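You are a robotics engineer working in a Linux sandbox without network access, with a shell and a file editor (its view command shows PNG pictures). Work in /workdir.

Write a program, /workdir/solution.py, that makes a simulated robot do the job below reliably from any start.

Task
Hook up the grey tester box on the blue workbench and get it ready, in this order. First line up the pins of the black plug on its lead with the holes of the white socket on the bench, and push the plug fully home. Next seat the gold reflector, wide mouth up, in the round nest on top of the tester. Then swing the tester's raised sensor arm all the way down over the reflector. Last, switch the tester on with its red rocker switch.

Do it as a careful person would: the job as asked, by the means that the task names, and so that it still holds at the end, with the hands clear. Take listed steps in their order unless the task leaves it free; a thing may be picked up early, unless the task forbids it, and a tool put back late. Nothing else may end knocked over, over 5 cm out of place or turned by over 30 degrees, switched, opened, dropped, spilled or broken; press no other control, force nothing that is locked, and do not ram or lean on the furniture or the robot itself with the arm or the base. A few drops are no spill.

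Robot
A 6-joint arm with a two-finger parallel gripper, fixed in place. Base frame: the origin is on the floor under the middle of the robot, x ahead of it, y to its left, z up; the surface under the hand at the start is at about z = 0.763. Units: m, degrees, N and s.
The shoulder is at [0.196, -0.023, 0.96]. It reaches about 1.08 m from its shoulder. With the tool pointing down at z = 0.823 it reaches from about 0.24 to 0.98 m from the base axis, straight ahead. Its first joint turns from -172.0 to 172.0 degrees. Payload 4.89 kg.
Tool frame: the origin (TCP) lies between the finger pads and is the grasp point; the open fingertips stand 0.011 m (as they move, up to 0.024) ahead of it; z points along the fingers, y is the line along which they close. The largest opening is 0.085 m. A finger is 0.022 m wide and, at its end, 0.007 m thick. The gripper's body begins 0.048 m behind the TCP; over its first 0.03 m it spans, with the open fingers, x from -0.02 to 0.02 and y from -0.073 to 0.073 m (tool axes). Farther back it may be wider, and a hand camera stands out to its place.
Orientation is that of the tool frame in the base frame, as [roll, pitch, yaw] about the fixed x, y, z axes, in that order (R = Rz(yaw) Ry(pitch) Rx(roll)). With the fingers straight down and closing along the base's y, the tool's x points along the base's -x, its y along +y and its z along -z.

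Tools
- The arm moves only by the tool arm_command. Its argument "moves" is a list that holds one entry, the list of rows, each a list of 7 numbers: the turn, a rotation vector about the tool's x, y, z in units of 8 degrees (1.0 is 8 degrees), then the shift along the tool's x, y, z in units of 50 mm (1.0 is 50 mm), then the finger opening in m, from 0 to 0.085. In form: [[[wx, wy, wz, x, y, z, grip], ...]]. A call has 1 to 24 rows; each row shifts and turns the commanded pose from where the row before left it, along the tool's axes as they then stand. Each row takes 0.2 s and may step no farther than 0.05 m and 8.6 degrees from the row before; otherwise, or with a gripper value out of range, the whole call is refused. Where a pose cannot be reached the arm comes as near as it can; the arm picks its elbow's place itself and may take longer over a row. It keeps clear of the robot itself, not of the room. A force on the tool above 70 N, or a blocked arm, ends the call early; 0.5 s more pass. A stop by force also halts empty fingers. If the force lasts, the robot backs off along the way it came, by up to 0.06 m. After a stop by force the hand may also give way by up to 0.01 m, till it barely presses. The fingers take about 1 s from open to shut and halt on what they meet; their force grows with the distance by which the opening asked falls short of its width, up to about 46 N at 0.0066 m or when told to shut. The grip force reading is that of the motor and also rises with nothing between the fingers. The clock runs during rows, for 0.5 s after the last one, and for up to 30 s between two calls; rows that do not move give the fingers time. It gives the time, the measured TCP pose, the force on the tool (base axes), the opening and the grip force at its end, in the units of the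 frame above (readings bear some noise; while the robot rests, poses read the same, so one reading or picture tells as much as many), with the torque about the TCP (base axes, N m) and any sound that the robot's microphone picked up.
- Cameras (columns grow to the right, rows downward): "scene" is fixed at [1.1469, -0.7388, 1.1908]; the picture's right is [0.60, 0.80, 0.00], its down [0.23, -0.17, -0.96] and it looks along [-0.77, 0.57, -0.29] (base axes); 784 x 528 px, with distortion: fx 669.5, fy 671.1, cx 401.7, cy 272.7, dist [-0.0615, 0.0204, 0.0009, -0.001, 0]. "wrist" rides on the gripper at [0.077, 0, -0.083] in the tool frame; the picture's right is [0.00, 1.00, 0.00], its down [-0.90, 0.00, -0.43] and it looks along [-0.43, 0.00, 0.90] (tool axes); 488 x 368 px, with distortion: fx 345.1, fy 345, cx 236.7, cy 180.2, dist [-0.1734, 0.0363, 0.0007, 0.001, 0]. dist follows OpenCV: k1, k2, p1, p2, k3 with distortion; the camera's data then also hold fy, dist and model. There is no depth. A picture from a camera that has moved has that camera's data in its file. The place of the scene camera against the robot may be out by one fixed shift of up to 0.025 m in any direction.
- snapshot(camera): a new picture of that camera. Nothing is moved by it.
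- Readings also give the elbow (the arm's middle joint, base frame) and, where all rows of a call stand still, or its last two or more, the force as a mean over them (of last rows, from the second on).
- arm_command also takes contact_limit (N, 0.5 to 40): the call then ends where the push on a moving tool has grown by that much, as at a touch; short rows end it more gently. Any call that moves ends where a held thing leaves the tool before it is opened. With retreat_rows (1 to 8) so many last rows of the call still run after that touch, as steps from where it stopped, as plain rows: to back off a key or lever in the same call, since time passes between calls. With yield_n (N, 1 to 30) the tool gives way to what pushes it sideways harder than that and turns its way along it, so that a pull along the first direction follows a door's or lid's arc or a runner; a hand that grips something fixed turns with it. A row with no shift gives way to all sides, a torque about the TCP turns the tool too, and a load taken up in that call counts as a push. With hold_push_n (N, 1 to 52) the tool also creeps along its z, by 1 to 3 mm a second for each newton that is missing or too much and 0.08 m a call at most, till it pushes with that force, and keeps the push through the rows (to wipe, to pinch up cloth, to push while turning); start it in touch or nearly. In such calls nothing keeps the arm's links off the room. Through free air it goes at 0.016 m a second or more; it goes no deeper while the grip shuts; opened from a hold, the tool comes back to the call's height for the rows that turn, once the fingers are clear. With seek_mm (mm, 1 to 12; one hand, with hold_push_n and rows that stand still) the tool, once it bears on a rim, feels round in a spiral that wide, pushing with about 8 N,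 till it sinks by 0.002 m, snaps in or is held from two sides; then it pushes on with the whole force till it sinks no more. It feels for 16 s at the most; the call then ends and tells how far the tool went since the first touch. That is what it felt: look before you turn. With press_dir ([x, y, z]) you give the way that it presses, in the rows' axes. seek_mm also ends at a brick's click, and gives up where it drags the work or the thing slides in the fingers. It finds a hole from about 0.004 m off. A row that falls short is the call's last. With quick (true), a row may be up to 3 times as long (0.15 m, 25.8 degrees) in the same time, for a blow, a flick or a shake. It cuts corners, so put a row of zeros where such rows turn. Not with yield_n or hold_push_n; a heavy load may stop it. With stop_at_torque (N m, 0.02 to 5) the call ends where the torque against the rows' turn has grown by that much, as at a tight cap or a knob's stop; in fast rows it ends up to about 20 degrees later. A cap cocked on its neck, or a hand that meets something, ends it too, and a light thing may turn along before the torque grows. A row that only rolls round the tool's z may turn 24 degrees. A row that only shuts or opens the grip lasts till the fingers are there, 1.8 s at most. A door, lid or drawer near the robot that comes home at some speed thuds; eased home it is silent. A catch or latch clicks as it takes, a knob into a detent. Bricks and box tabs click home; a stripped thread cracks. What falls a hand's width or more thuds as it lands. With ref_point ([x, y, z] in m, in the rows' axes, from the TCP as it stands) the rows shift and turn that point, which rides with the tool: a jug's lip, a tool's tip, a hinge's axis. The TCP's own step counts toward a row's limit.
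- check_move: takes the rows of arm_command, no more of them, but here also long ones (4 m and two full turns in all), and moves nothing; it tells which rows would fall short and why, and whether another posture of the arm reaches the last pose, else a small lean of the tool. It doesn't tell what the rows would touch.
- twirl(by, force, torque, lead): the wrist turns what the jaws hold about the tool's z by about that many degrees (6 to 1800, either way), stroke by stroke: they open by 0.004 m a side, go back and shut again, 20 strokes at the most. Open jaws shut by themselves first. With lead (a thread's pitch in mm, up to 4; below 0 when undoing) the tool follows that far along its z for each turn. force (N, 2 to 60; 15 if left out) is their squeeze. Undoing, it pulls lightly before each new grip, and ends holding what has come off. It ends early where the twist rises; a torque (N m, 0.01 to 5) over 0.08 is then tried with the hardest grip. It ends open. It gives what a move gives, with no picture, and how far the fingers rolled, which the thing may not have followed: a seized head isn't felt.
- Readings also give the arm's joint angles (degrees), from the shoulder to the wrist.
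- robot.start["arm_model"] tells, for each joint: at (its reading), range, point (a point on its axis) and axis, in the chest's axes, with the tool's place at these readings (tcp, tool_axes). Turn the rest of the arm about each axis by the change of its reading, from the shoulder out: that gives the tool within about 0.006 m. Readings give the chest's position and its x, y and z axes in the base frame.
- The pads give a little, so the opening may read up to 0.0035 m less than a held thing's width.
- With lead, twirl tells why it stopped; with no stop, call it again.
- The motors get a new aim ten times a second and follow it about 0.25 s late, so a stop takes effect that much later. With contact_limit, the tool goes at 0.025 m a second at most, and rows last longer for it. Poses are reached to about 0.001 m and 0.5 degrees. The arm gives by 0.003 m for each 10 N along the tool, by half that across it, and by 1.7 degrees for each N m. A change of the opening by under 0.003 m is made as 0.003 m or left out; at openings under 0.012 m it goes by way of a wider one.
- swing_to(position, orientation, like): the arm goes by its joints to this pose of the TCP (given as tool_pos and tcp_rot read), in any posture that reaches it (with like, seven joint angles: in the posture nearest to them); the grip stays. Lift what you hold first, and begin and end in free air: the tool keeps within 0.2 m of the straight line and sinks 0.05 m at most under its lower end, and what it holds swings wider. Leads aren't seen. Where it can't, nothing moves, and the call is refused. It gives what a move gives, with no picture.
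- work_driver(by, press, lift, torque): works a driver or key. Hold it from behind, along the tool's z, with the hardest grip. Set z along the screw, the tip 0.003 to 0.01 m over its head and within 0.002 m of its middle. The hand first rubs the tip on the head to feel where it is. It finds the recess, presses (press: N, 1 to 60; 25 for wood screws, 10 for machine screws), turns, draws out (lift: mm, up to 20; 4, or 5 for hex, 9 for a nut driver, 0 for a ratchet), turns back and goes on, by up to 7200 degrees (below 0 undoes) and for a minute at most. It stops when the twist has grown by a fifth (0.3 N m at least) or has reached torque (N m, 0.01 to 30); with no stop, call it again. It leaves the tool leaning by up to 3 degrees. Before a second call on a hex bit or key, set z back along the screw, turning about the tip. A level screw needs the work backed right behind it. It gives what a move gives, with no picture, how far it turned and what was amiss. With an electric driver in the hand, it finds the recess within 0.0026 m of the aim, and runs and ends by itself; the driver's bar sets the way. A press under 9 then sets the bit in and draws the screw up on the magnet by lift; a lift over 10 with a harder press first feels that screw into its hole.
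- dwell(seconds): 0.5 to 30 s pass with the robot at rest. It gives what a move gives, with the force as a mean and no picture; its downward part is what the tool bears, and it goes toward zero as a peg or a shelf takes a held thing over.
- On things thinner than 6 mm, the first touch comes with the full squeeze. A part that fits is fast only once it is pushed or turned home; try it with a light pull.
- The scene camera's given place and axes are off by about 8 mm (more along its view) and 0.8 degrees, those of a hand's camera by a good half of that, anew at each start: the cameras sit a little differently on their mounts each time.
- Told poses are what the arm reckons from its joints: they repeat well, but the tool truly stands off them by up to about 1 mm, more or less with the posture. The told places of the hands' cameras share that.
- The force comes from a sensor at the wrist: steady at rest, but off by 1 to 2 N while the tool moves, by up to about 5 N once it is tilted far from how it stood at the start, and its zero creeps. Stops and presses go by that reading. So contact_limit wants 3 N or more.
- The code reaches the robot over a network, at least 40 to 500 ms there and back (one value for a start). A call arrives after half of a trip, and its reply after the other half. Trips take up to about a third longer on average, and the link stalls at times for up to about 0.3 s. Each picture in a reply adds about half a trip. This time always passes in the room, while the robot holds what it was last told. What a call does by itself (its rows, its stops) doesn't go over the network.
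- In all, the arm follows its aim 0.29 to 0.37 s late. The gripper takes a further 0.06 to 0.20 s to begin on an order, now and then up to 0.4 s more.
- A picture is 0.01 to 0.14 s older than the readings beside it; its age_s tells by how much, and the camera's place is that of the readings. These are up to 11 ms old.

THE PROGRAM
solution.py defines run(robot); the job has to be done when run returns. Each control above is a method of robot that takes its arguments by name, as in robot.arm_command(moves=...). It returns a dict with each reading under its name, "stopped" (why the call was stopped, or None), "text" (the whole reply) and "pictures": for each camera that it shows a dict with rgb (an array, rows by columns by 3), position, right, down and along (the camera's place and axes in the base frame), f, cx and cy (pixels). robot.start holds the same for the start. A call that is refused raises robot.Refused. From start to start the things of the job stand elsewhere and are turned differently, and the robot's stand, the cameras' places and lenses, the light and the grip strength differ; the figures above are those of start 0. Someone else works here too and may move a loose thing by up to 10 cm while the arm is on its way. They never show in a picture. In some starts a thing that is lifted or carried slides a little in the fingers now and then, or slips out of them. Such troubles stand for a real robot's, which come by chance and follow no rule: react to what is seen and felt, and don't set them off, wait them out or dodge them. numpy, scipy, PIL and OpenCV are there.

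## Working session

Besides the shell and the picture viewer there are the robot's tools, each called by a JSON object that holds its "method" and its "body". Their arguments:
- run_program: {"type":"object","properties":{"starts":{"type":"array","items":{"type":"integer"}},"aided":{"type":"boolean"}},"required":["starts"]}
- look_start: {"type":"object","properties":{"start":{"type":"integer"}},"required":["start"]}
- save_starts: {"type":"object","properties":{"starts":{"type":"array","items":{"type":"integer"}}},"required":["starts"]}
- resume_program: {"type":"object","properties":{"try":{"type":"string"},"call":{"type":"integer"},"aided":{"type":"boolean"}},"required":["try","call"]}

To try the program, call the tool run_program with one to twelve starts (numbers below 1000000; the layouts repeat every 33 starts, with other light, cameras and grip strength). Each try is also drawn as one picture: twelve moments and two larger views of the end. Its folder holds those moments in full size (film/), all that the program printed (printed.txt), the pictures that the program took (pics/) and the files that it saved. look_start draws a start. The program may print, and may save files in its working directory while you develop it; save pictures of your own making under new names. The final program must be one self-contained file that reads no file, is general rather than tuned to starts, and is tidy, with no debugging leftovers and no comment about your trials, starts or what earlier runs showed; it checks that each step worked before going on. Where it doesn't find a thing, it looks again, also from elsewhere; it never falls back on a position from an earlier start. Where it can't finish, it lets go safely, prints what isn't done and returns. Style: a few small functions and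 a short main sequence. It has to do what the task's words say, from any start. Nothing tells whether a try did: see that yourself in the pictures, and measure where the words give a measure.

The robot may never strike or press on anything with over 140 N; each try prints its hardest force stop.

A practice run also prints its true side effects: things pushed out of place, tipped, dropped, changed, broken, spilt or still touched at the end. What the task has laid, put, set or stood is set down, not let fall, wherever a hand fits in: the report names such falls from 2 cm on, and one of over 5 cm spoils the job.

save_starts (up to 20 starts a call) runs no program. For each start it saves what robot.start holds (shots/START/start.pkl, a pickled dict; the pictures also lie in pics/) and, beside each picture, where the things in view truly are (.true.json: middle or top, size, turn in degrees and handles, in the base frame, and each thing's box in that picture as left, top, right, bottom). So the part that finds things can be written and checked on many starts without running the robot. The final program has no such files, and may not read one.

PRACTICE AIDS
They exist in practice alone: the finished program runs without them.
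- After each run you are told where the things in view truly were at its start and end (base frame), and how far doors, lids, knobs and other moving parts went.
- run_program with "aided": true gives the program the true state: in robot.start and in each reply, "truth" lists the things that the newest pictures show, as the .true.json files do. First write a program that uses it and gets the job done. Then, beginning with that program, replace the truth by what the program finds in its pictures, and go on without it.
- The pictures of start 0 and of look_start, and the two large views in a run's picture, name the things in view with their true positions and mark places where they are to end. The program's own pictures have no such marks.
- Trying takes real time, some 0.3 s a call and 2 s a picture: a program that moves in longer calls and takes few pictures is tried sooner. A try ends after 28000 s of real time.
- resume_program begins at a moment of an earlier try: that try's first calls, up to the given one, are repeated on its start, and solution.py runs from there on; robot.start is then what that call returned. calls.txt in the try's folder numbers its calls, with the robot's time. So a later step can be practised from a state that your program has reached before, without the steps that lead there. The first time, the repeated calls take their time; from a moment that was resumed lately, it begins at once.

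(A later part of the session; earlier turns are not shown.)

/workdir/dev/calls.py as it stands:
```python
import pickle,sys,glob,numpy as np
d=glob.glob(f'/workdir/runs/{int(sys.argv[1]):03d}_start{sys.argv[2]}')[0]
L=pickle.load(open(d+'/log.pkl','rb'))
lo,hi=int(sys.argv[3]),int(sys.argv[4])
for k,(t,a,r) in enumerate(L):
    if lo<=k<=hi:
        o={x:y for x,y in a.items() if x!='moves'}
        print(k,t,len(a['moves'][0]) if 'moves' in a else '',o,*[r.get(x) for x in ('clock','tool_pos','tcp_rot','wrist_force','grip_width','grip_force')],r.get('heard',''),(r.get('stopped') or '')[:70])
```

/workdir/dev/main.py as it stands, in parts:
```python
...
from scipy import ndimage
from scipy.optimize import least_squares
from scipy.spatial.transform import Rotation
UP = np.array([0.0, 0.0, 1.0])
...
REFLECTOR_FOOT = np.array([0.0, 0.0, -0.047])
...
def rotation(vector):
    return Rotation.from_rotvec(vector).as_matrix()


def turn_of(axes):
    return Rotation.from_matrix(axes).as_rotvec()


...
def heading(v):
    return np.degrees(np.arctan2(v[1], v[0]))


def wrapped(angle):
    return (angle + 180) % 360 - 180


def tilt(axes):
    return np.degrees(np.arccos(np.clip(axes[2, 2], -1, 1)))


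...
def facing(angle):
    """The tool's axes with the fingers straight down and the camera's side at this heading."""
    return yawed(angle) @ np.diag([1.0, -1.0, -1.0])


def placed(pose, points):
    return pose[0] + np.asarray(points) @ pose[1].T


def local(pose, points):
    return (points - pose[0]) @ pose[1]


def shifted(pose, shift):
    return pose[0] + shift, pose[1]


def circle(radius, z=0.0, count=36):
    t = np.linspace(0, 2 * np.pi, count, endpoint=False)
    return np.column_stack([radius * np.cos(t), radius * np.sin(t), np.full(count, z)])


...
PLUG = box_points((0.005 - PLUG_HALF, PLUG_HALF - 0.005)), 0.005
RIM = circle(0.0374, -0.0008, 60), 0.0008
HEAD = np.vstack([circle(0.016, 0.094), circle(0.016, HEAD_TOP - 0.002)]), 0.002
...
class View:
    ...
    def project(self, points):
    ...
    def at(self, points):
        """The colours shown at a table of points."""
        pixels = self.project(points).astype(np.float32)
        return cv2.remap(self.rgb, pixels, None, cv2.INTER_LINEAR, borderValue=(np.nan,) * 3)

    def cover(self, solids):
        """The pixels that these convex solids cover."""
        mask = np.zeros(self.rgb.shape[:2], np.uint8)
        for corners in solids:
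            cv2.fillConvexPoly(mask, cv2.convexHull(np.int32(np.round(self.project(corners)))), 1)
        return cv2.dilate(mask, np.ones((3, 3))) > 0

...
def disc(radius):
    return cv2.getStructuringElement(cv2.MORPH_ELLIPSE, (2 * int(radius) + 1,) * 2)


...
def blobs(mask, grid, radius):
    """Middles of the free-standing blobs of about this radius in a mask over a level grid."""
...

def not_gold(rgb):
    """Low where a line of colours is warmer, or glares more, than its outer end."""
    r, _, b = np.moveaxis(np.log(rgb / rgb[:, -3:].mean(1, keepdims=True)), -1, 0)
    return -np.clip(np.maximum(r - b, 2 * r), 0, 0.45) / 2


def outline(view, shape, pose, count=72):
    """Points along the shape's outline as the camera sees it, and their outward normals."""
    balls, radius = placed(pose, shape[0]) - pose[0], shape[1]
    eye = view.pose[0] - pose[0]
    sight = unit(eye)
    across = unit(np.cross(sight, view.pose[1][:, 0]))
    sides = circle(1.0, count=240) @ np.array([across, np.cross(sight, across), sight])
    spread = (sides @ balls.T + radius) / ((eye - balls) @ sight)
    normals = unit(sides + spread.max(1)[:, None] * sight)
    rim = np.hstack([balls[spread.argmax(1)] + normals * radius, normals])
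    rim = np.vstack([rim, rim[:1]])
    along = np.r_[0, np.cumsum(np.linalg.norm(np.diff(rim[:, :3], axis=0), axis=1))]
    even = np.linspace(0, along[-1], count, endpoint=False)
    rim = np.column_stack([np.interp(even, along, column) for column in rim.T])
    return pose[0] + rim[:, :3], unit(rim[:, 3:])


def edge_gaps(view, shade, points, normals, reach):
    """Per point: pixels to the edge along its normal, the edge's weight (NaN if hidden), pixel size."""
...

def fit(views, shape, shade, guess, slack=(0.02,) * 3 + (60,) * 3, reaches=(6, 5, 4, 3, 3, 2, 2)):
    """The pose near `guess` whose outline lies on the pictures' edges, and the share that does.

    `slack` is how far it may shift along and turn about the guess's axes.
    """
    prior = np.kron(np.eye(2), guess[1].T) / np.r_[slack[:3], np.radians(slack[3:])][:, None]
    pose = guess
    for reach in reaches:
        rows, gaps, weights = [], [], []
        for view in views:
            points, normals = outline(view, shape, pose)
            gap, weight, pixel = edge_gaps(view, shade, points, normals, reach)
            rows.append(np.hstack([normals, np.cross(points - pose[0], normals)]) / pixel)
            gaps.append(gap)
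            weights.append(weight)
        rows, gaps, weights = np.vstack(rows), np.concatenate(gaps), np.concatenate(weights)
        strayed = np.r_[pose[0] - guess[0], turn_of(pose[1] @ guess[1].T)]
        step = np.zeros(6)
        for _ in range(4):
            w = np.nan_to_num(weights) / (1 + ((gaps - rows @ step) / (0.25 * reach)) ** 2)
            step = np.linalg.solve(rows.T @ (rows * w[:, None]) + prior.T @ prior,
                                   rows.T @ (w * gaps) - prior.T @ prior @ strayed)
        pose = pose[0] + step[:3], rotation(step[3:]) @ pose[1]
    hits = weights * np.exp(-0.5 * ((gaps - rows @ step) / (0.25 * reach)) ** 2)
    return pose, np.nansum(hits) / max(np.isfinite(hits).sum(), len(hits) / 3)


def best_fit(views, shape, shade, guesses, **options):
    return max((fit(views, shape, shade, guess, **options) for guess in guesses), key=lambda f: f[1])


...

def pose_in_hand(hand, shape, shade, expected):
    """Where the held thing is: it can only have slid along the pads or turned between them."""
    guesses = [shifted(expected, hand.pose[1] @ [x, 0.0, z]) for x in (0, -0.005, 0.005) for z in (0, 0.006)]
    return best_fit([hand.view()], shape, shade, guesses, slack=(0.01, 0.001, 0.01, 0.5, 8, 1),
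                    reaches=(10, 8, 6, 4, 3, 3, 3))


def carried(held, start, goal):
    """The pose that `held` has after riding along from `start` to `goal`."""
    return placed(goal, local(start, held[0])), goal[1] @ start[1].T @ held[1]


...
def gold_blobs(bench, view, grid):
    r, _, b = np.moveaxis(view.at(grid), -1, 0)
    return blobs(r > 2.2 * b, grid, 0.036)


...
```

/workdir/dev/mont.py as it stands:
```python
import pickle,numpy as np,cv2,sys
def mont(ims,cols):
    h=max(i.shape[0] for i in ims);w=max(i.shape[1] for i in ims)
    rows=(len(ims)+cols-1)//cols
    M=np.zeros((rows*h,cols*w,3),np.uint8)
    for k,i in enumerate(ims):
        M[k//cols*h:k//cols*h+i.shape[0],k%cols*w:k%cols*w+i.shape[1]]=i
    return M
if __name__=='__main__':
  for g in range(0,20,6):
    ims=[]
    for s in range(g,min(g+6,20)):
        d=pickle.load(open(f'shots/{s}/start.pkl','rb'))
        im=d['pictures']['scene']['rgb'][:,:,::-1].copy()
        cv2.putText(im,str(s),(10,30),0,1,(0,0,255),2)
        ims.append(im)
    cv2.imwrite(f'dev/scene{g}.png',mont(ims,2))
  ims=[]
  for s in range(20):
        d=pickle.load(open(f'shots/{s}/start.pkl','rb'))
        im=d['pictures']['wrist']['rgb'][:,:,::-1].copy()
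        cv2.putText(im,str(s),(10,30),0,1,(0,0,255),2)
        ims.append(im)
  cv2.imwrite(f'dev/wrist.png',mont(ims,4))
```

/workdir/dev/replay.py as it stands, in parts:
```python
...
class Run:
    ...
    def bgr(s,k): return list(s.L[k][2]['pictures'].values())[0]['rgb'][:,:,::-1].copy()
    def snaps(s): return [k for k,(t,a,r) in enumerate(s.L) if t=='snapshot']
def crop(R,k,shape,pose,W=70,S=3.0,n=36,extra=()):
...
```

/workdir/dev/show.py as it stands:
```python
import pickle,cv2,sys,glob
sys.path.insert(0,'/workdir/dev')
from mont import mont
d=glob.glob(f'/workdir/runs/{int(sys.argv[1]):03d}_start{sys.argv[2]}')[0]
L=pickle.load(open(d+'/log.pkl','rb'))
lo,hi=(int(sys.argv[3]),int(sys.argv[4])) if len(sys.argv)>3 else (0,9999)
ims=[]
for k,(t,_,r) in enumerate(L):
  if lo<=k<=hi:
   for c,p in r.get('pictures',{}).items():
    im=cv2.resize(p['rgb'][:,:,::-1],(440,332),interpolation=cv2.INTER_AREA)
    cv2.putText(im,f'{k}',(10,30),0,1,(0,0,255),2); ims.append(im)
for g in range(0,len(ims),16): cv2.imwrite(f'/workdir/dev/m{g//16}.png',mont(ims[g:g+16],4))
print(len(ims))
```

```bash
cd /workdir; python dev/show.py 9 8 20 60; python dev/calls.py 9 8 30 57 | cut -c1-170
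```

```text
12
30 arm_command 1 {} 53.7 [0.9355, -0.0843, 0.9957] [179.7, 0.3, 97.5] [0.0, -0.8, 0.3] 0.0504 0.2  
31 arm_command 10 {} 56.5 [0.9385, -0.1425, 0.8646] [169.2, -0.6, 153.6] [-0.3, -0.2, 1.0] 0.0504 0.1  
32 snapshot  {'camera': 'wrist'} None None None None None None  
33 arm_command 13 {'contact_limit': 6} 60.0 [0.9442, -0.1337, 0.8101] [168.7, -0.5, 153.6] [-0.1, -0.2, 1.2] 0.0504 0.0  
34 arm_command 1 {} 62.2 [0.9441, -0.1337, 0.8103] [168.7, -0.5, 153.6] [-0.3, 0.1, 1.2] 0.0364 50.6  
35 arm_command 16 {} 66.2 [0.848, -0.0915, 0.8736] [179.9, 0.0, -135.4] [0.3, 0.0, 0.0] 0.0361 49.9  
36 snapshot  {'camera': 'wrist'} None None None None None None  
37 arm_command 3 {} 67.8 [0.8465, -0.0927, 0.8662] [-179.5, -5.7, -135.1] [0.9, 0.0, 0.0] 0.0361 50.3  
38 arm_command 5 {'contact_limit': 5} 69.2 [0.8464, -0.0934, 0.8603] [-179.5, -5.8, -135.1] [0.0, -0.2, 0.9] 0.0361 50.1  stopped in row 4: the force on the tool changed 
39 arm_command 10 {'hold_push_n': 48, 'seek_mm': 5} 86.6 [0.8409, -0.0951, 0.8571] [-177.1, -1.3, -135.6] [5.2, -2.7, 6.8] 0.0361 49.9  
40 arm_command 3 {} 88.0 [0.8389, -0.0933, 0.8729] [-178.0, -1.8, -135.6] [0.6, 0.1, -0.3] 0.0361 49.5  
41 snapshot  {'camera': 'wrist'} None None None None None None  
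42 arm_command 4 {} 89.7 [0.8477, -0.0917, 0.8648] [-179.7, -9.2, -134.6] [0.7, 0.2, -0.3] 0.0361 50.3  
43 arm_command 5 {'contact_limit': 5} 91.2 [0.8478, -0.0919, 0.8585] [-179.7, -9.4, -134.6] [0.7, 0.2, 0.7] 0.0361 50.2  stopped in row 4: the force on the tool changed b
44 arm_command 10 {'hold_push_n': 48, 'seek_mm': 5} 108.5 [0.8454, -0.0972, 0.8575] [178.6, -3.2, -132.3] [8.4, -1.1, 5.9] 0.0361 50.2  
45 arm_command 3 {} 109.9 [0.842, -0.0964, 0.8732] [177.5, -4.0, -132.3] [0.3, 0.2, -0.5] 0.0361 49.9  
46 snapshot  {'camera': 'wrist'} None None None None None None  
47 arm_command 5 {} 111.9 [0.8506, -0.0889, 0.867] [179.5, -30.9, -134.4] [1.1, 0.2, -0.5] 0.0361 50.4  
48 arm_command 5 {'contact_limit': 5} 113.4 [0.8507, -0.089, 0.862] [179.6, -30.8, -134.4] [1.2, -0.2, 0.5] 0.0361 50.6  stopped in row 4: the force on the tool changed b
49 arm_command 10 {'hold_push_n': 48, 'seek_mm': 5} 116.7 [0.8476, -0.092, 0.8547] [-179.6, -30.6, -134.9] [-0.4, 0.7, 0.5] 0.0361 50.0  stopped in row 10: it sank and be
50 arm_command 3 {} 118.0 [0.8475, -0.092, 0.8547] [-179.6, -30.5, -134.9] [9.2, 0.7, -38.5] 0.0361 49.8  
51 arm_command 1 {} 120.2 [0.8474, -0.0917, 0.8547] [-179.2, -30.5, -134.9] [1.1, -0.4, 0.2] 0.0557 0.2  
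52 arm_command 6 {} 123.0 [0.8593, -0.0824, 0.9226] [-179.4, -30.6, -134.9] [1.1, -0.4, -0.7] 0.0557 0.2  stopped in row 6: the arm was blocked; the commanded pose is now
53 arm_command 1 {} 124.5 [0.8593, -0.0826, 0.9226] [-179.3, -30.6, -134.9] [0.9, -0.3, -0.2] 0.0851 0.1  
54 arm_command 22 {} 129.7 [0.8385, -0.0589, 0.9161] [-180.0, 14.9, 104.2] [1.3, -0.2, -0.1] 0.0851 0.1  
55 snapshot  {'camera': 'wrist'} None None None None None None  
56 arm_command 13 {} 133.2 [0.8149, -0.1011, 0.9158] [-179.7, 15.0, -165.8] [0.6, -0.1, 0.5] 0.0851 0.0  
57 snapshot  {'camera': 'wrist'} None None None None None None  
```

View /workdir/dev/m0.png

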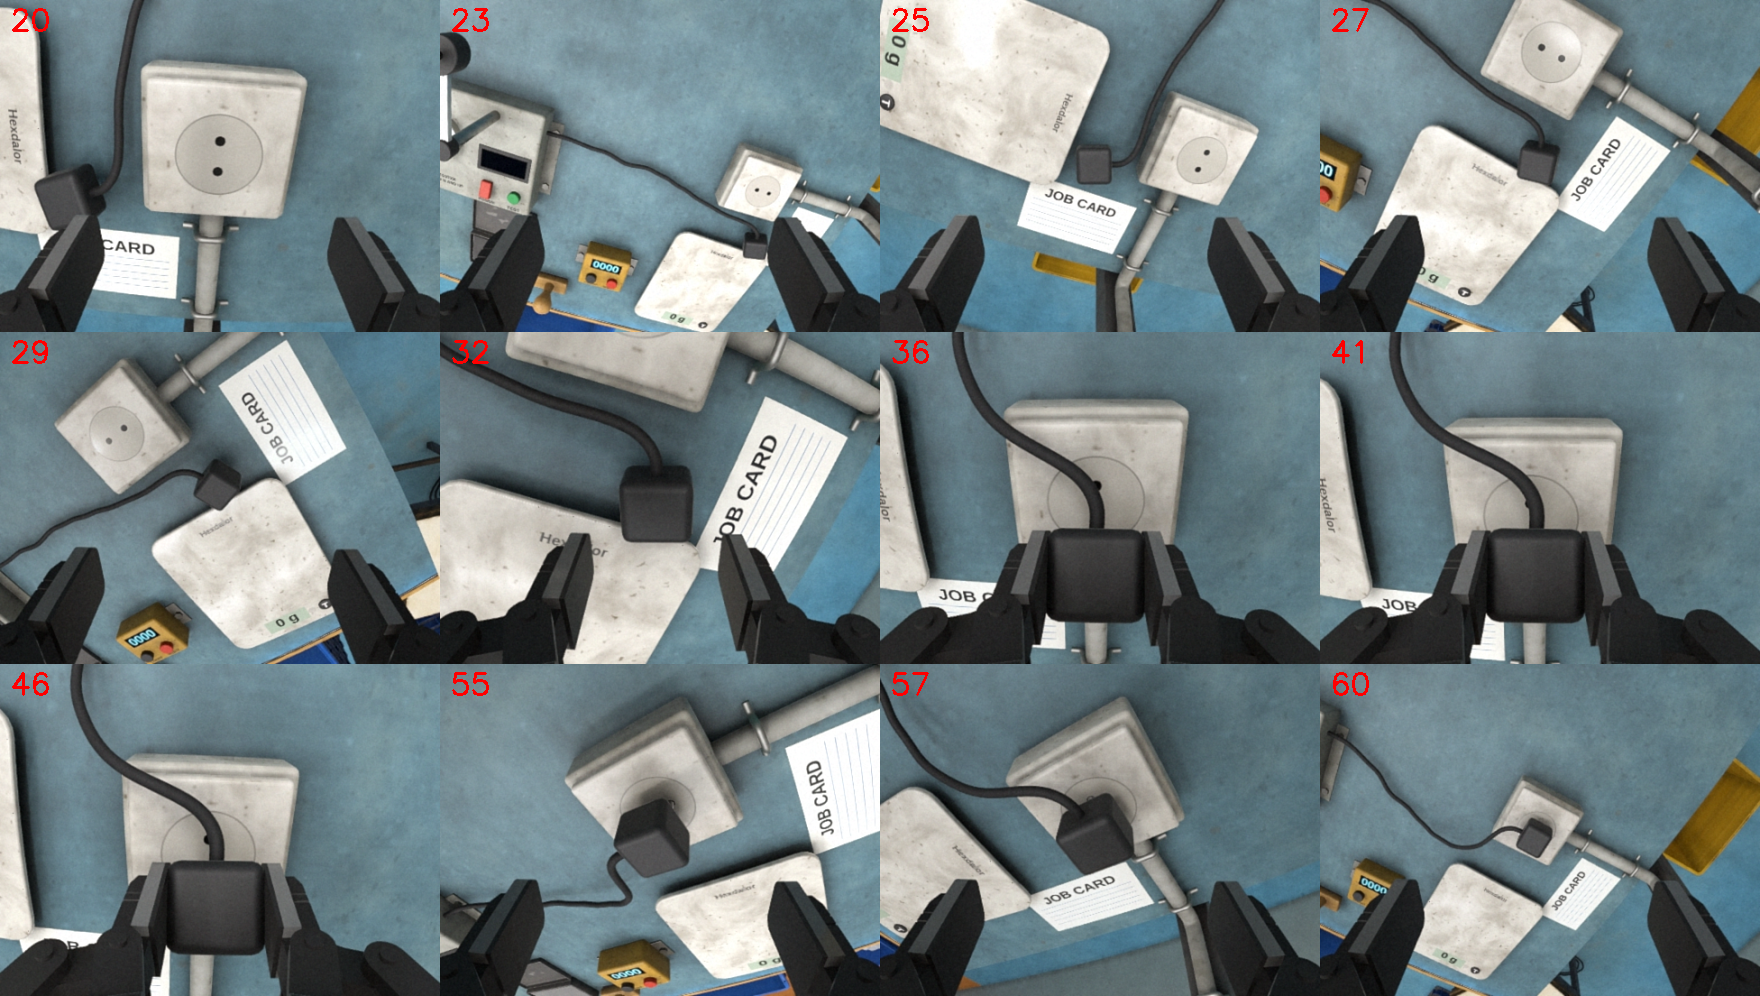

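```bash
cd /workdir; python - <<'EOF'
s=open('dev/main.py').read()
def rep(a,b):
    global s
    assert s.count(a)==1,(s.count(a),a)
    s=s.replace(a,b)
a=s.index('def fit(views'); b=s.index('def best_fit')
s=s[:a]+'''def fit(views, shape, shade, guess, slack=(0.02,) * 3 + (60,) * 3, reaches=(6, 5, 4, 3, 3, 2, 2)):
    """The pose near `guess` whose outline lies on the pictures' edges, and the share that does.

    `slack` is how far it may shift along and turn about the guess's axes.
    A seventh unknown takes up the blur that swells or shrinks a whole outline.
    """
    scale = np.kron(np.eye(2), guess[1].T) / np.r_[slack[:3], np.radians(slack[3:])][:, None]
    prior, pose = block_diag(scale.T @ scale, 4.0), guess
    for reach in reaches:
        rows, gaps, weights = [], [], []
        for view in views:
            points, normals = outline(view, shape, pose)
            gap, weight, pixel = edge_gaps(view, shade, points, normals, reach)
            moved = np.hstack([normals, np.cross(points - pose[0], normals)]) / pixel
            rows.append(np.column_stack([moved, np.ones(len(gap))]))
            gaps.append(gap)
            weights.append(weight)
        rows, gaps, weights = np.vstack(rows), np.concatenate(gaps), np.concatenate(weights)
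        strayed = np.r_[pose[0] - guess[0], turn_of(pose[1] @ guess[1].T), 0.0]
        step = np.zeros(7)
        for _ in range(4):
            w = np.nan_to_num(weights) / (1 + ((gaps - rows @ step) / (0.25 * reach)) ** 2)
            step = np.linalg.solve(rows.T @ (rows * w[:, None]) + prior, rows.T @ (w * gaps) - prior @ strayed)
        pose = pose[0] + step[:3], rotation(step[3:6]) @ pose[1]
    hits = weights * np.exp(-0.5 * ((gaps - rows @ step) / (0.25 * reach)) ** 2)
    return pose, np.nansum(hits) / max(np.isfinite(hits).sum(), len(hits) / 3)


'''+s[b:]
rep('from scipy.optimize','from scipy.linalg import block_diag\nfrom scipy.optimize')
rep('RIM = circle(0.0374,','RIM = circle(0.0367,')
open('dev/main.py','w').write(s)
EOF
cd dev; cat > t10.py <<'EOF'
from replay import *
import main,time
Rs=[Run(8,s) for s in (1,2,3,4,5,6)]+[Run(9,s) for s in (7,9,10,11,12,13,14,15,16)]
TRUE={1:(0.214,-0.462,0.792),2:(0.462,-0.287,0.774),3:(0.316,-0.39,0.787),4:(0.458,-0.131,0.781),5:(0.333,-0.296,0.774),6:(0.394,-0.267,0.781),7:(0.187,-0.355,0.783),9:(0.176,-0.421,0.779),10:(0.253,-0.525,0.792),11:(0.347,-0.139,0.788),12:(0.305,-0.278,0.784),13:(0.3,-0.26,0.785),14:(0.372,-0.205,0.787),15:(0.249,-0.29,0.774),16:(0.419,-0.12,0.79)}
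def facing_views(R,target,lo,hi,off=0.03):
    out=[]
    for k in R.snaps():
        if 'wrist' not in R.L[k][2]['pictures']: continue
        v=R.view(k); q=local(v.pose,target)
        if lo<q[2]<hi and np.linalg.norm(q[:2])<off: out.append(v)
    return out
B=[];S=[];C=[];Hh=[]
for R in Rs:
    g=(np.array(TRUE[int(R.d.split('start')[-1])])+UP*0.0235,np.eye(3))
    B.append((g,facing_views(R,g[0],0.29,0.33)[:3])); C.append((g,facing_views(R,g[0],0.13,0.18,0.04)[:1]))
    seat=shifted(R.bench.tester,UP*0.047); S.append((seat,facing_views(R,seat[0],0.25,0.27,0.02)[:3 if '009' in R.d else 2]))
def mk(a,top):
  def f(rgb):
    r, _, b = np.moveaxis(np.log(rgb / rgb[:, -3:].mean(1, keepdims=True)), -1, 0)
    return -np.clip(np.maximum(r - b, a * r), 0, top) / 2
  return f
for a,top in ((1.5,0.7),(1.5,0.55),(2,0.7),(2,0.45)):
  for rad in (0.0375,0.038):
    shape=circle(rad-0.0008,-0.0008,60),0.0008
    out=''
    for name,D,o in (('bench',B,{}),('close',C,dict(slack=(0.004,0.004,0.002,2,2,2))),('seat',S,{})):
        F=[fit(vs,shape,mk(a,top),shifted(p,[0.002,-0.002,0.003*(name!='close')]),reaches=(10,8,6,4,3,3,3),**o) for p,vs in D]
        E=np.array([f[0][0]-s[0][0] for f,s in zip(F,D)])*1000
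        out+=f' | {name} xy {np.linalg.norm(E[:,:2],axis=1).max():.1f} z {E[:,2].min():.1f}..{E[:,2].max():.1f} s {np.mean([f[1] for f in F]):.2f}/{min(f[1] for f in F):.2f} t {max(tilt(f[0][1]) for f in F):.1f}'
    print(a,top,rad,out)
EOF
python t10.py
```

```text
Traceback (most recent call last):
  File "/workdir/dev/t10.py", line 27, in <module>
    F=[fit(vs,shape,mk(a,top),shifted(p,[0.002,-0.002,0.003*(name!='close')]),reaches=(10,8,6,4,3,3,3),**o) for p,vs in D]
       ~~~^^^^^^^^^^^^^^^^^^^^^^^^^^^^^^^^^^^^^^^^^^^^^^^^^^^^^^^^^^^^^^^^^^^^^^^^^^^^^^^^^^^^^^^^^^^^^^^^^
  File "/workdir/dev/main.py", line 435, in fit
    rows, gaps, weights = np.vstack(rows), np.concatenate(gaps), np.concatenate(weights)
                          ~~~~~~~~~^^^^^^
ValueError: need at least one array to concatenate
```

```bash
cd /workdir/dev; sed -i "s/^def mk(a,top):/B=[x for x in B if x[1]];C=[x for x in C if x[1]];S=[x for x in S if x[1]];print([len(x[1]) for x in B],len(C),len(S))\ndef mk(a,top):/; s/0.29,0.33)/0.28,0.35)/" t10.py; python t10.py
```

```text
[3, 3, 3, 3, 3, 3, 3, 3, 3, 3, 3, 3, 3, 3, 3] 15 14
1.5 0.7 0.0375  | bench xy 1.4 z -1.8..1.3 s 0.91/0.87 t 2.0 | close xy 1.6 z -2.5..2.5 s 0.81/0.68 t 3.7 | seat xy 2.1 z -2.0..0.5 s 0.75/0.68 t 4.3
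1.5 0.7 0.038  | bench xy 1.4 z -1.7..1.4 s 0.90/0.87 t 1.9 | close xy 2.2 z -3.7..1.0 s 0.81/0.68 t 3.7 | seat xy 2.0 z -3.7..0.6 s 0.74/0.64 t 3.4
1.5 0.55 0.0375  | bench xy 1.4 z -1.7..1.4 s 0.92/0.88 t 1.8 | close xy 1.9 z -1.8..2.9 s 0.79/0.67 t 3.8 | seat xy 1.9 z -1.7..0.5 s 0.75/0.69 t 2.8
1.5 0.55 0.038  | bench xy 1.4 z -1.6..1.4 s 0.91/0.88 t 1.7 | close xy 1.8 z -2.9..1.5 s 0.79/0.63 t 3.7 | seat xy 1.9 z -2.4..0.3 s 0.73/0.67 t 2.6
2 0.7 0.0375  | bench xy 1.4 z -1.7..1.4 s 0.90/0.86 t 2.1 | close xy 1.6 z -2.5..2.6 s 0.79/0.66 t 3.7 | seat xy 2.1 z -2.1..0.5 s 0.75/0.68 t 4.6
2 0.7 0.038  | bench xy 1.4 z -1.6..1.4 s 0.90/0.84 t 2.0 | close xy 2.2 z -3.6..1.4 s 0.79/0.65 t 3.7 | seat xy 2.0 z -3.9..0.5 s 0.72/0.64 t 3.4
2 0.45 0.0375  | bench xy 1.4 z -1.5..1.4 s 0.91/0.86 t 1.8 | close xy 2.2 z -1.4..3.5 s 0.76/0.63 t 3.9 | seat xy 2.3 z -1.4..0.5 s 0.74/0.69 t 3.6
2 0.45 0.038  | bench xy 1.4 z -1.5..1.4 s 0.90/0.84 t 1.7 | close xy 1.5 z -0.7..2.2 s 0.75/0.60 t 1.5 | seat xy 1.9 z -2.1..0.2 s 0.71/0.64 t 2.9
```

```bash
cd /workdir; python - <<'EOF'
s=open('dev/main.py').read()
def rep(a,b):
    global s
    assert s.count(a)==1,(s.count(a),a)
    s=s.replace(a,b)
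rep('np.maximum(r - b, 2 * r), 0, 0.45) / 2','np.maximum(r - b, 1.5 * r), 0, 0.55) / 2')
a=s.index('def pose_in_hand'); b=s.index('def carried')
s=s[:a]+'''def pose_in_hand(hand, shape, shade, expected):
    """Where the held thing is: it can only have slid along the pads or turned between them."""
    view, (tcp, tool) = hand.view(), hand.pose
    place = local(hand.pose, expected[0]) * [1, 0, 1]
    guesses = [(tcp + tool @ (place + [x, 0, z]), rotation(tool[:, 1] * np.radians(turn)) @ expected[1])
               for x in (0, -0.007, 0.007) for z in (0, 0.007, 0.014) for turn in (0, -15, 15, -30, 30)]
    options = dict(slack=(0.01, 0.001, 0.01, 0.5, 15, 1), reaches=(14, 10, 8, 6, 4, 3, 3, 3))
    return best_fit([view], shape, shade, guesses, **options)


'''+s[b:]
open('dev/main.py','w').write(s)
EOF
cd dev; cat > t11.py <<'EOF'
from replay import *
import time
Rs=[Run(9,s) for s in (7,8,9,10,11,12,13,14,15,16)]
ims=[]
for R in Rs:
    for l in open(R.d+'/dbg.txt'):
        if 'in hand' in l:
            k=int(l.split()[0]); v=R.view(k); h=R.hand; plug=h.width<0.05; t0=time.time()
            side=0 if abs(wrapped(heading(h.pose[1][:,0])-heading(R.bench.socket[1][:,0])))<90 else 180
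            ex=placed(h.pose,[0,0,0.011 if plug else -0.003]),h.pose[1]@facing(side*plug).T
            sh=(PLUG,not_plug) if plug else (RIM,not_gold)
            p,sc=pose_in_hand(h,*sh,ex)
            print(R.d[-2:],k,'plug' if plug else 'rim ',local(h.pose,p[0])*1000,np.degrees(turn_of(h.pose[1].T@p[1]@ex[1].T@h.pose[1])),round(sc,2),round(time.time()-t0,1),'| was',l.strip()[11:])
            if sc<0.8 or R.d[-2:] in ('t8','t7'): ims.append(crop(R,k,sh[0],p,W=150,S=1.4,n=72))
cv2.imwrite('m0.png',mont(ims[:12],4))
EOF
python t11.py
```

```text
t7 40 plug [ 3.1  0.2 13.8] [-0.1  2.1  0.4] 0.91 0.3 | was [ 3.4 -0.1 13.3] [5.9 1.8 1.9] 0.64
t7 68 rim  [-1.  -0.1 -2.9] [ 1.1 -1.2 -1.3] 0.59 0.3 | was [-0.9 -0.1 -3.5] 1.6 0.5
t8 36 plug [-6.4 -0.2 17.8] [ -0.2 -31.2   0.8] 0.95 0.3 | was [-3.  -0.2 16.4] [ 0.2 -5.7 -0.5] 0.5
t8 41 plug [-6.6 -0.3 17.6] [ -0.2 -31.2   0.7] 0.96 0.3 | was [-2.2 -0.3 15.4] [-1.9 -7.3 -0.5] 0.53
t8 46 plug [-6.4 -0.2 17.5] [ -0.2 -31.1   0.5] 0.95 0.3 | was [-6.5 -0.2 17.6] [  3.1 -26.9   1.7] 0.95
t9 40 plug [-0.7  0.7 11.3] [ 0.1  2.5 -0.5] 0.94 0.3 | was [-0.7  0.7 11.4] [ 0.  -1.7  0.2] 0.94
t9 68 rim  [-5.7 -1.1 -2.9] [ 0.6  7.1 -0.8] 0.65 0.3 | was [ 1.2 -0.7 -3.5] 0.9 0.58
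10 43 plug [-0.7 -0.1  9.8] [ 0.1 -1.  -0.5] 0.89 0.3 | was [-0.7 -0.1  9.8] [-0.   0.8  0.6] 0.89
10 70 rim  [ 0.1  0.4 -1.9] [-0.4  1.1 -0.3] 0.81 0.3 | was [-1.5  0.4 -0.3] 0.6 0.67
11 42 plug [ 0.8  0.3 11. ] [-0.  -1.8  0.3] 0.93 0.3 | was [ 0.7  0.3 11. ] [-0.3  0.8  0.1] 0.93
11 69 rim  [ 0.3  0.3 -2.2] [-0.3  1.5  0.3] 0.79 0.3 | was [-1.   0.2 -0.7] 1.3 0.7
12 38 plug [ 0.4  0.2 11.1] [ 0.1  0.9 -0.4] 0.93 0.3 | was [ 0.4  0.2 11.1] [ 0.3 -0.9  0.7] 0.93
12 66 rim  [ 0.2  0.4 -2. ] [-0.3  0.4 -0.3] 0.82 0.3 | was [-1.5 -0.1 -0.3] 2.7 0.56
13 50 plug [ 0.4 -0.2 11.1] [-0.2 -0.1  0.7] 0.89 0.3 | was [ 0.5 -0.2 11.1] [ 0.3 -0.6 -0.5] 0.89
13 78 rim  [ 0.8 -0.  -2.7] [-0.5 -0.3 -0.4] 0.72 0.3 | was [-0.5 -0.  -1.3] 0.5 0.71
14 43 plug [-0.  -0.1 12.9] [-0.1 -1.9  0.6] 0.9 0.3 | was [-0.1 -0.1 13. ] [-0.1 -1.3 -0.3] 0.9
14 71 rim  [-0.2 -0.5 -2.1] [ 0.7  0.6 -0. ] 0.82 0.3 | was [-1.7 -0.5 -0.5] 0.9 0.69
15 36 plug [-0.3  0.  21.7] [-0.3 18.9  0.8] 0.9 0.3 | was [-0.3  0.  21.8] [ -0.1 -18.2  -1. ] 0.89
15 74 rim  [11.4  0.1  6.3] [  0.  -74.9   1.1] 0.82 0.4 | was [ 0.5 -0.1 -0.4] 0.3 0.76
16 44 plug [ 0.1  0.1 17.7] [-0.2 -7.3  0.9] 0.91 0.3 | was [-0.2  0.1 18. ] [ 0.2 -5.1 -0.8] 0.9
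16 71 rim  [-1.  -0.3 -2. ] [-0.2  1.1 -0.2] 0.87 0.3 | was [-2.  -0.5 -0.6] 1.1 0.73
```

View /workdir/dev/m0.png

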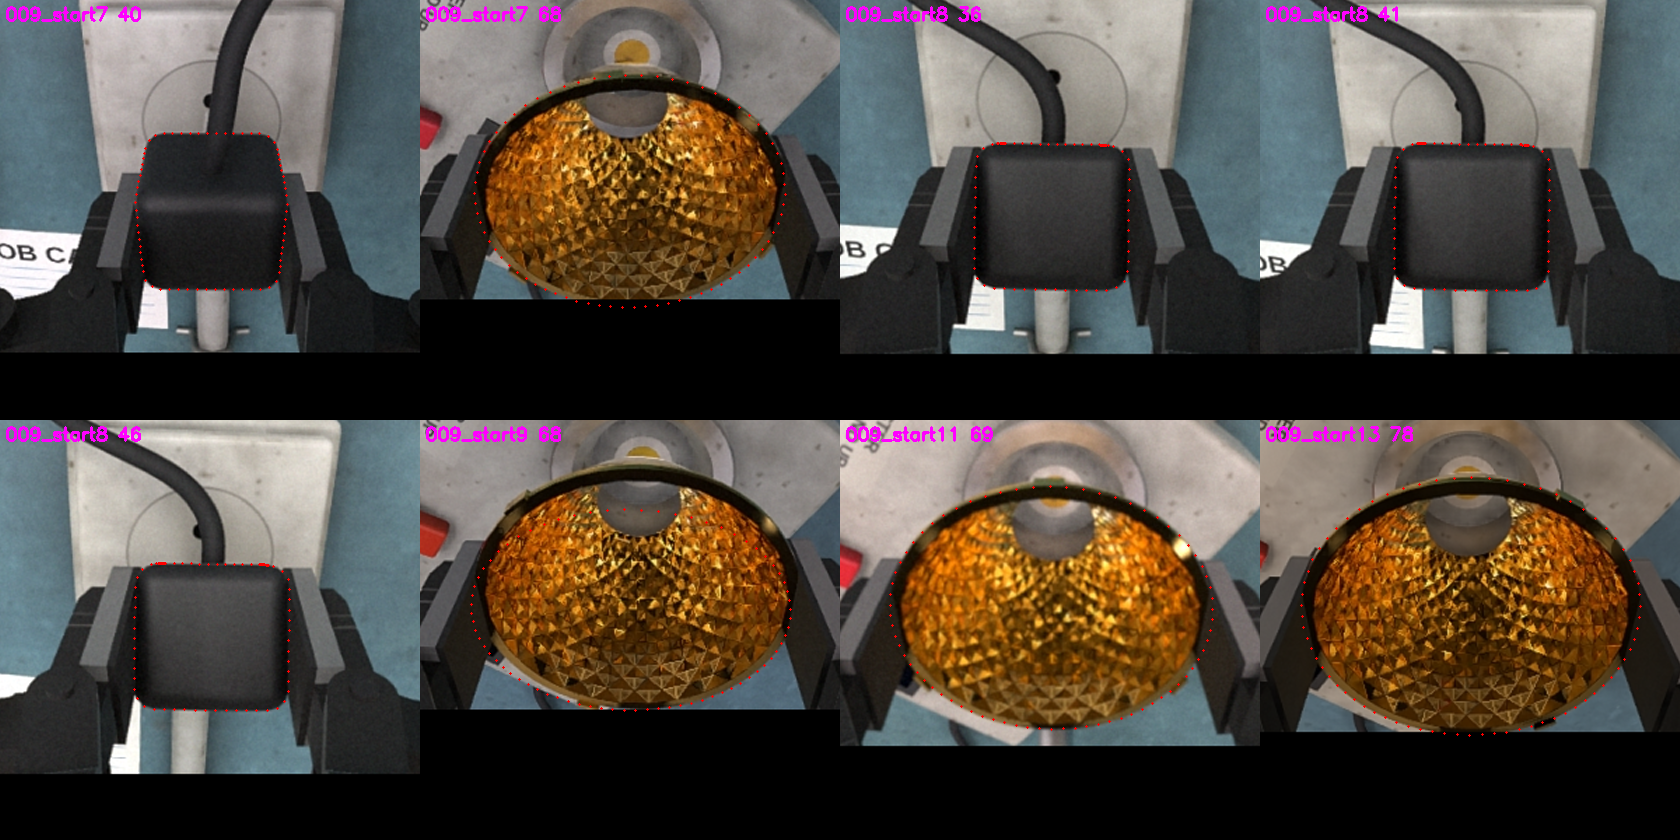

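```bash
cd /workdir; python - <<'EOF'
s=open('dev/main.py').read()
def rep(a,b):
    global s
    assert s.count(a)==1,(s.count(a),a)
    s=s.replace(a,b)
a=s.index('def not_gold'); b=s.index('def outline')
s=s[:a]+'''def is_gold(rgb):
    return rgb[..., 0] > 2.2 * rgb[..., 2]


def not_gold(rgb):
    """Low where a line of colours is warmer, lighter or darker than its plain outer end."""
    outer = rgb[:, -3:].mean(1, keepdims=True)
    r, _, b = np.moveaxis(np.log(rgb / outer), -1, 0)
    return -np.clip(np.maximum(r - b, 1.5 * np.abs(r)), 0, 0.55) / 2 * ~is_gold(outer)


'''+s[b:]
rep('''    r, _, b = np.moveaxis(view.at(grid), -1, 0)
    return blobs(r > 2.2 * b, grid, 0.036)''','''    return blobs(is_gold(view.at(grid)), grid, 0.036)''')
open('dev/main.py','w').write(s)
EOF
cd dev; sed -i 's/^for a,top in .*/mk=lambda a,t:not_gold\nfor a,top in ((0,0),):/' t10.py; python t10.py; python t11.py | grep rim
```

```text
[3, 3, 3, 3, 3, 3, 3, 3, 3, 3, 3, 3, 3, 3, 3] 15 14
0 0 0.0375  | bench xy 1.4 z -1.7..1.4 s 0.91/0.85 t 1.8 | close xy 1.9 z 0.5..3.2 s 0.81/0.69 t 1.4 | seat xy 1.9 z -1.5..0.6 s 0.73/0.65 t 3.2
0 0 0.038  | bench xy 1.4 z -1.6..1.4 s 0.90/0.86 t 1.7 | close xy 1.3 z -0.9..1.7 s 0.81/0.67 t 1.4 | seat xy 1.9 z -2.3..0.3 s 0.72/0.66 t 2.5
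t7 68 rim  [ 4.9 -1.5 -9.1] [0.4 3.4 0.5] 0.55 0.3 | was [-0.9 -0.1 -3.5] 1.6 0.5
t9 68 rim  [11.3 -0.6  4.8] [ -0.  -82.2   0.2] 0.7 0.3 | was [ 1.2 -0.7 -3.5] 0.9 0.58
10 70 rim  [-0.5  0.5 -0.2] [-0.2 -3.  -0.2] 0.62 0.3 | was [-1.5  0.4 -0.3] 0.6 0.67
11 69 rim  [ 0.4  0.3 -1.5] [-0.2 -0.1 -0.3] 0.77 0.3 | was [-1.   0.2 -0.7] 1.3 0.7
12 66 rim  [ 0.6  0.6 -2. ] [-0.1 -0.1 -0.1] 0.76 0.3 | was [-1.5 -0.1 -0.3] 2.7 0.56
13 78 rim  [10.6  0.1  6.6] [ -0.1 -80.5  -2. ] 0.7 0.3 | was [-0.5 -0.  -1.3] 0.5 0.71
14 71 rim  [-0.1 -0.3 -1.5] [ 0.7 -0.8  0.9] 0.73 0.3 | was [-1.7 -0.5 -0.5] 0.9 0.69
15 74 rim  [ 2.3  0.2 -2.3] [ 0.4 -0.1  0. ] 0.83 0.3 | was [ 0.5 -0.1 -0.4] 0.3 0.76
16 71 rim  [-0.5 -0.4 -1.9] [-0.4 -0.1  0.2] 0.78 0.3 | was [-2.  -0.5 -0.6] 1.1 0.73
```

```bash
cd /workdir/dev; cat > t12.py <<'EOF'
from replay import *
import time
from scipy.optimize import minimize
def slid(hand, held, x, z, turn):
    tcp, tool = hand.pose
    place = local(hand.pose, held[0]) * [1, 0, 1] + [x, 0, z]
    return tcp + tool @ place, rotation(tool[:, 1] * np.radians(turn)) @ held[1]
def reflector_in_hand(hand, expected, RM=0.035, RH=0.0125):
    view = hand.view()
    gold = np.float32(cv2.morphologyEx(np.uint8(is_gold(view.rgb)), cv2.MORPH_CLOSE, disc(4)))
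    gold = np.where(np.isfinite(view.rgb[..., 0]), 2 * gold - 1, 0)
    def misfit(x):
        pose = slid(hand, expected, *x)
        mouth, hole = (view.cover([placed(pose, ring)]) for ring in (circle(RM), circle(RH, -0.047)))
        return -gold[mouth & ~hole].sum()
    grid = itertools.product(np.arange(-0.008, 0.009, 0.004), np.arange(-0.004, 0.018, 0.004), range(-40, 41, 10))
    x = min(grid, key=misfit)
    best = minimize(misfit, x, method="Nelder-Mead", options=dict(initial_simplex=x + np.vstack([np.zeros(3),np.diag([0.003, 0.003, 6])]), maxfev=120))
    return slid(hand, expected, *best.x), -best.fun / max(np.sum(gold > 0),1), gold
Rs=[Run(9,s) for s in (7,9,10,11,12,13,14,15,16)]
ims=[]
for R in Rs:
    for l in open(R.d+'/dbg.txt'):
        if 'in hand' in l:
            k=int(l.split()[0]); v=R.view(k); h=R.hand; t0=time.time()
            if h.width<0.05: continue
            ex=placed(h.pose,[0,0,-0.003]),h.pose[1]@facing(0).T
            p,sc,gold=reflector_in_hand(h,ex)
            print(R.d[-2:],k,local(h.pose,p[0])*1000,np.degrees(turn_of(h.pose[1].T@p[1]@ex[1].T@h.pose[1])),'foot',local(h.pose,placed(p,REFLECTOR_FOOT))*1000,round(sc,2),round(time.time()-t0,1))
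            im=R.bgr(k); im[gold>0]=im[gold>0]//2+np.uint8([0,100,0])
            for ring in (circle(0.035),circle(0.0125,-0.047)):
                for q in v.project(placed(p,ring)): cv2.circle(im,tuple(np.int32(np.round(q))),1,(0,0,255),-1)
            ims.append(im[100:,60:420])
cv2.imwrite('m0.png',mont(ims[:10],5))
EOF
python t12.py
```

```text
t7 68 [ 3.3  0.  -6.5] [-0.  -1.4 -0. ] foot [ 2.2  0.  40.5] 0.89 0.1
t9 68 [ 4.2  0.  -4.4] [-0.  -1.9  0. ] foot [ 2.6  0.  42.5] 0.91 0.2
10 70 [ 3.6  0.  -3.7] [-0.  -1.4  0. ] foot [ 2.4  0.  43.3] 0.9 0.1
11 69 [ 3.3  0.  -3.8] [ 0.  -0.4  0. ] foot [ 3.   0.  43.2] 0.92 0.1
12 66 [ 3.1 -0.  -3.4] [-0.  -1.4  0. ] foot [ 1.9  0.  43.6] 0.93 0.2
13 78 [ 3.9 -0.  -4.3] [ 0.  -2.5  0. ] foot [ 1.9  0.  42.7] 0.92 0.1
14 71 [ 2.5 -0.  -3.1] [-0.  -1.8  0. ] foot [ 1.1 -0.  43.9] 0.92 0.1
15 74 [ 4.9  0.  -4.1] [ 0.  -1.6 -0. ] foot [ 3.6  0.  42.9] 0.92 0.2
16 71 [ 2.2 -0.  -3.9] [-0.  -0.4  0. ] foot [ 1.8  0.  43.1] 0.93 0.2
```

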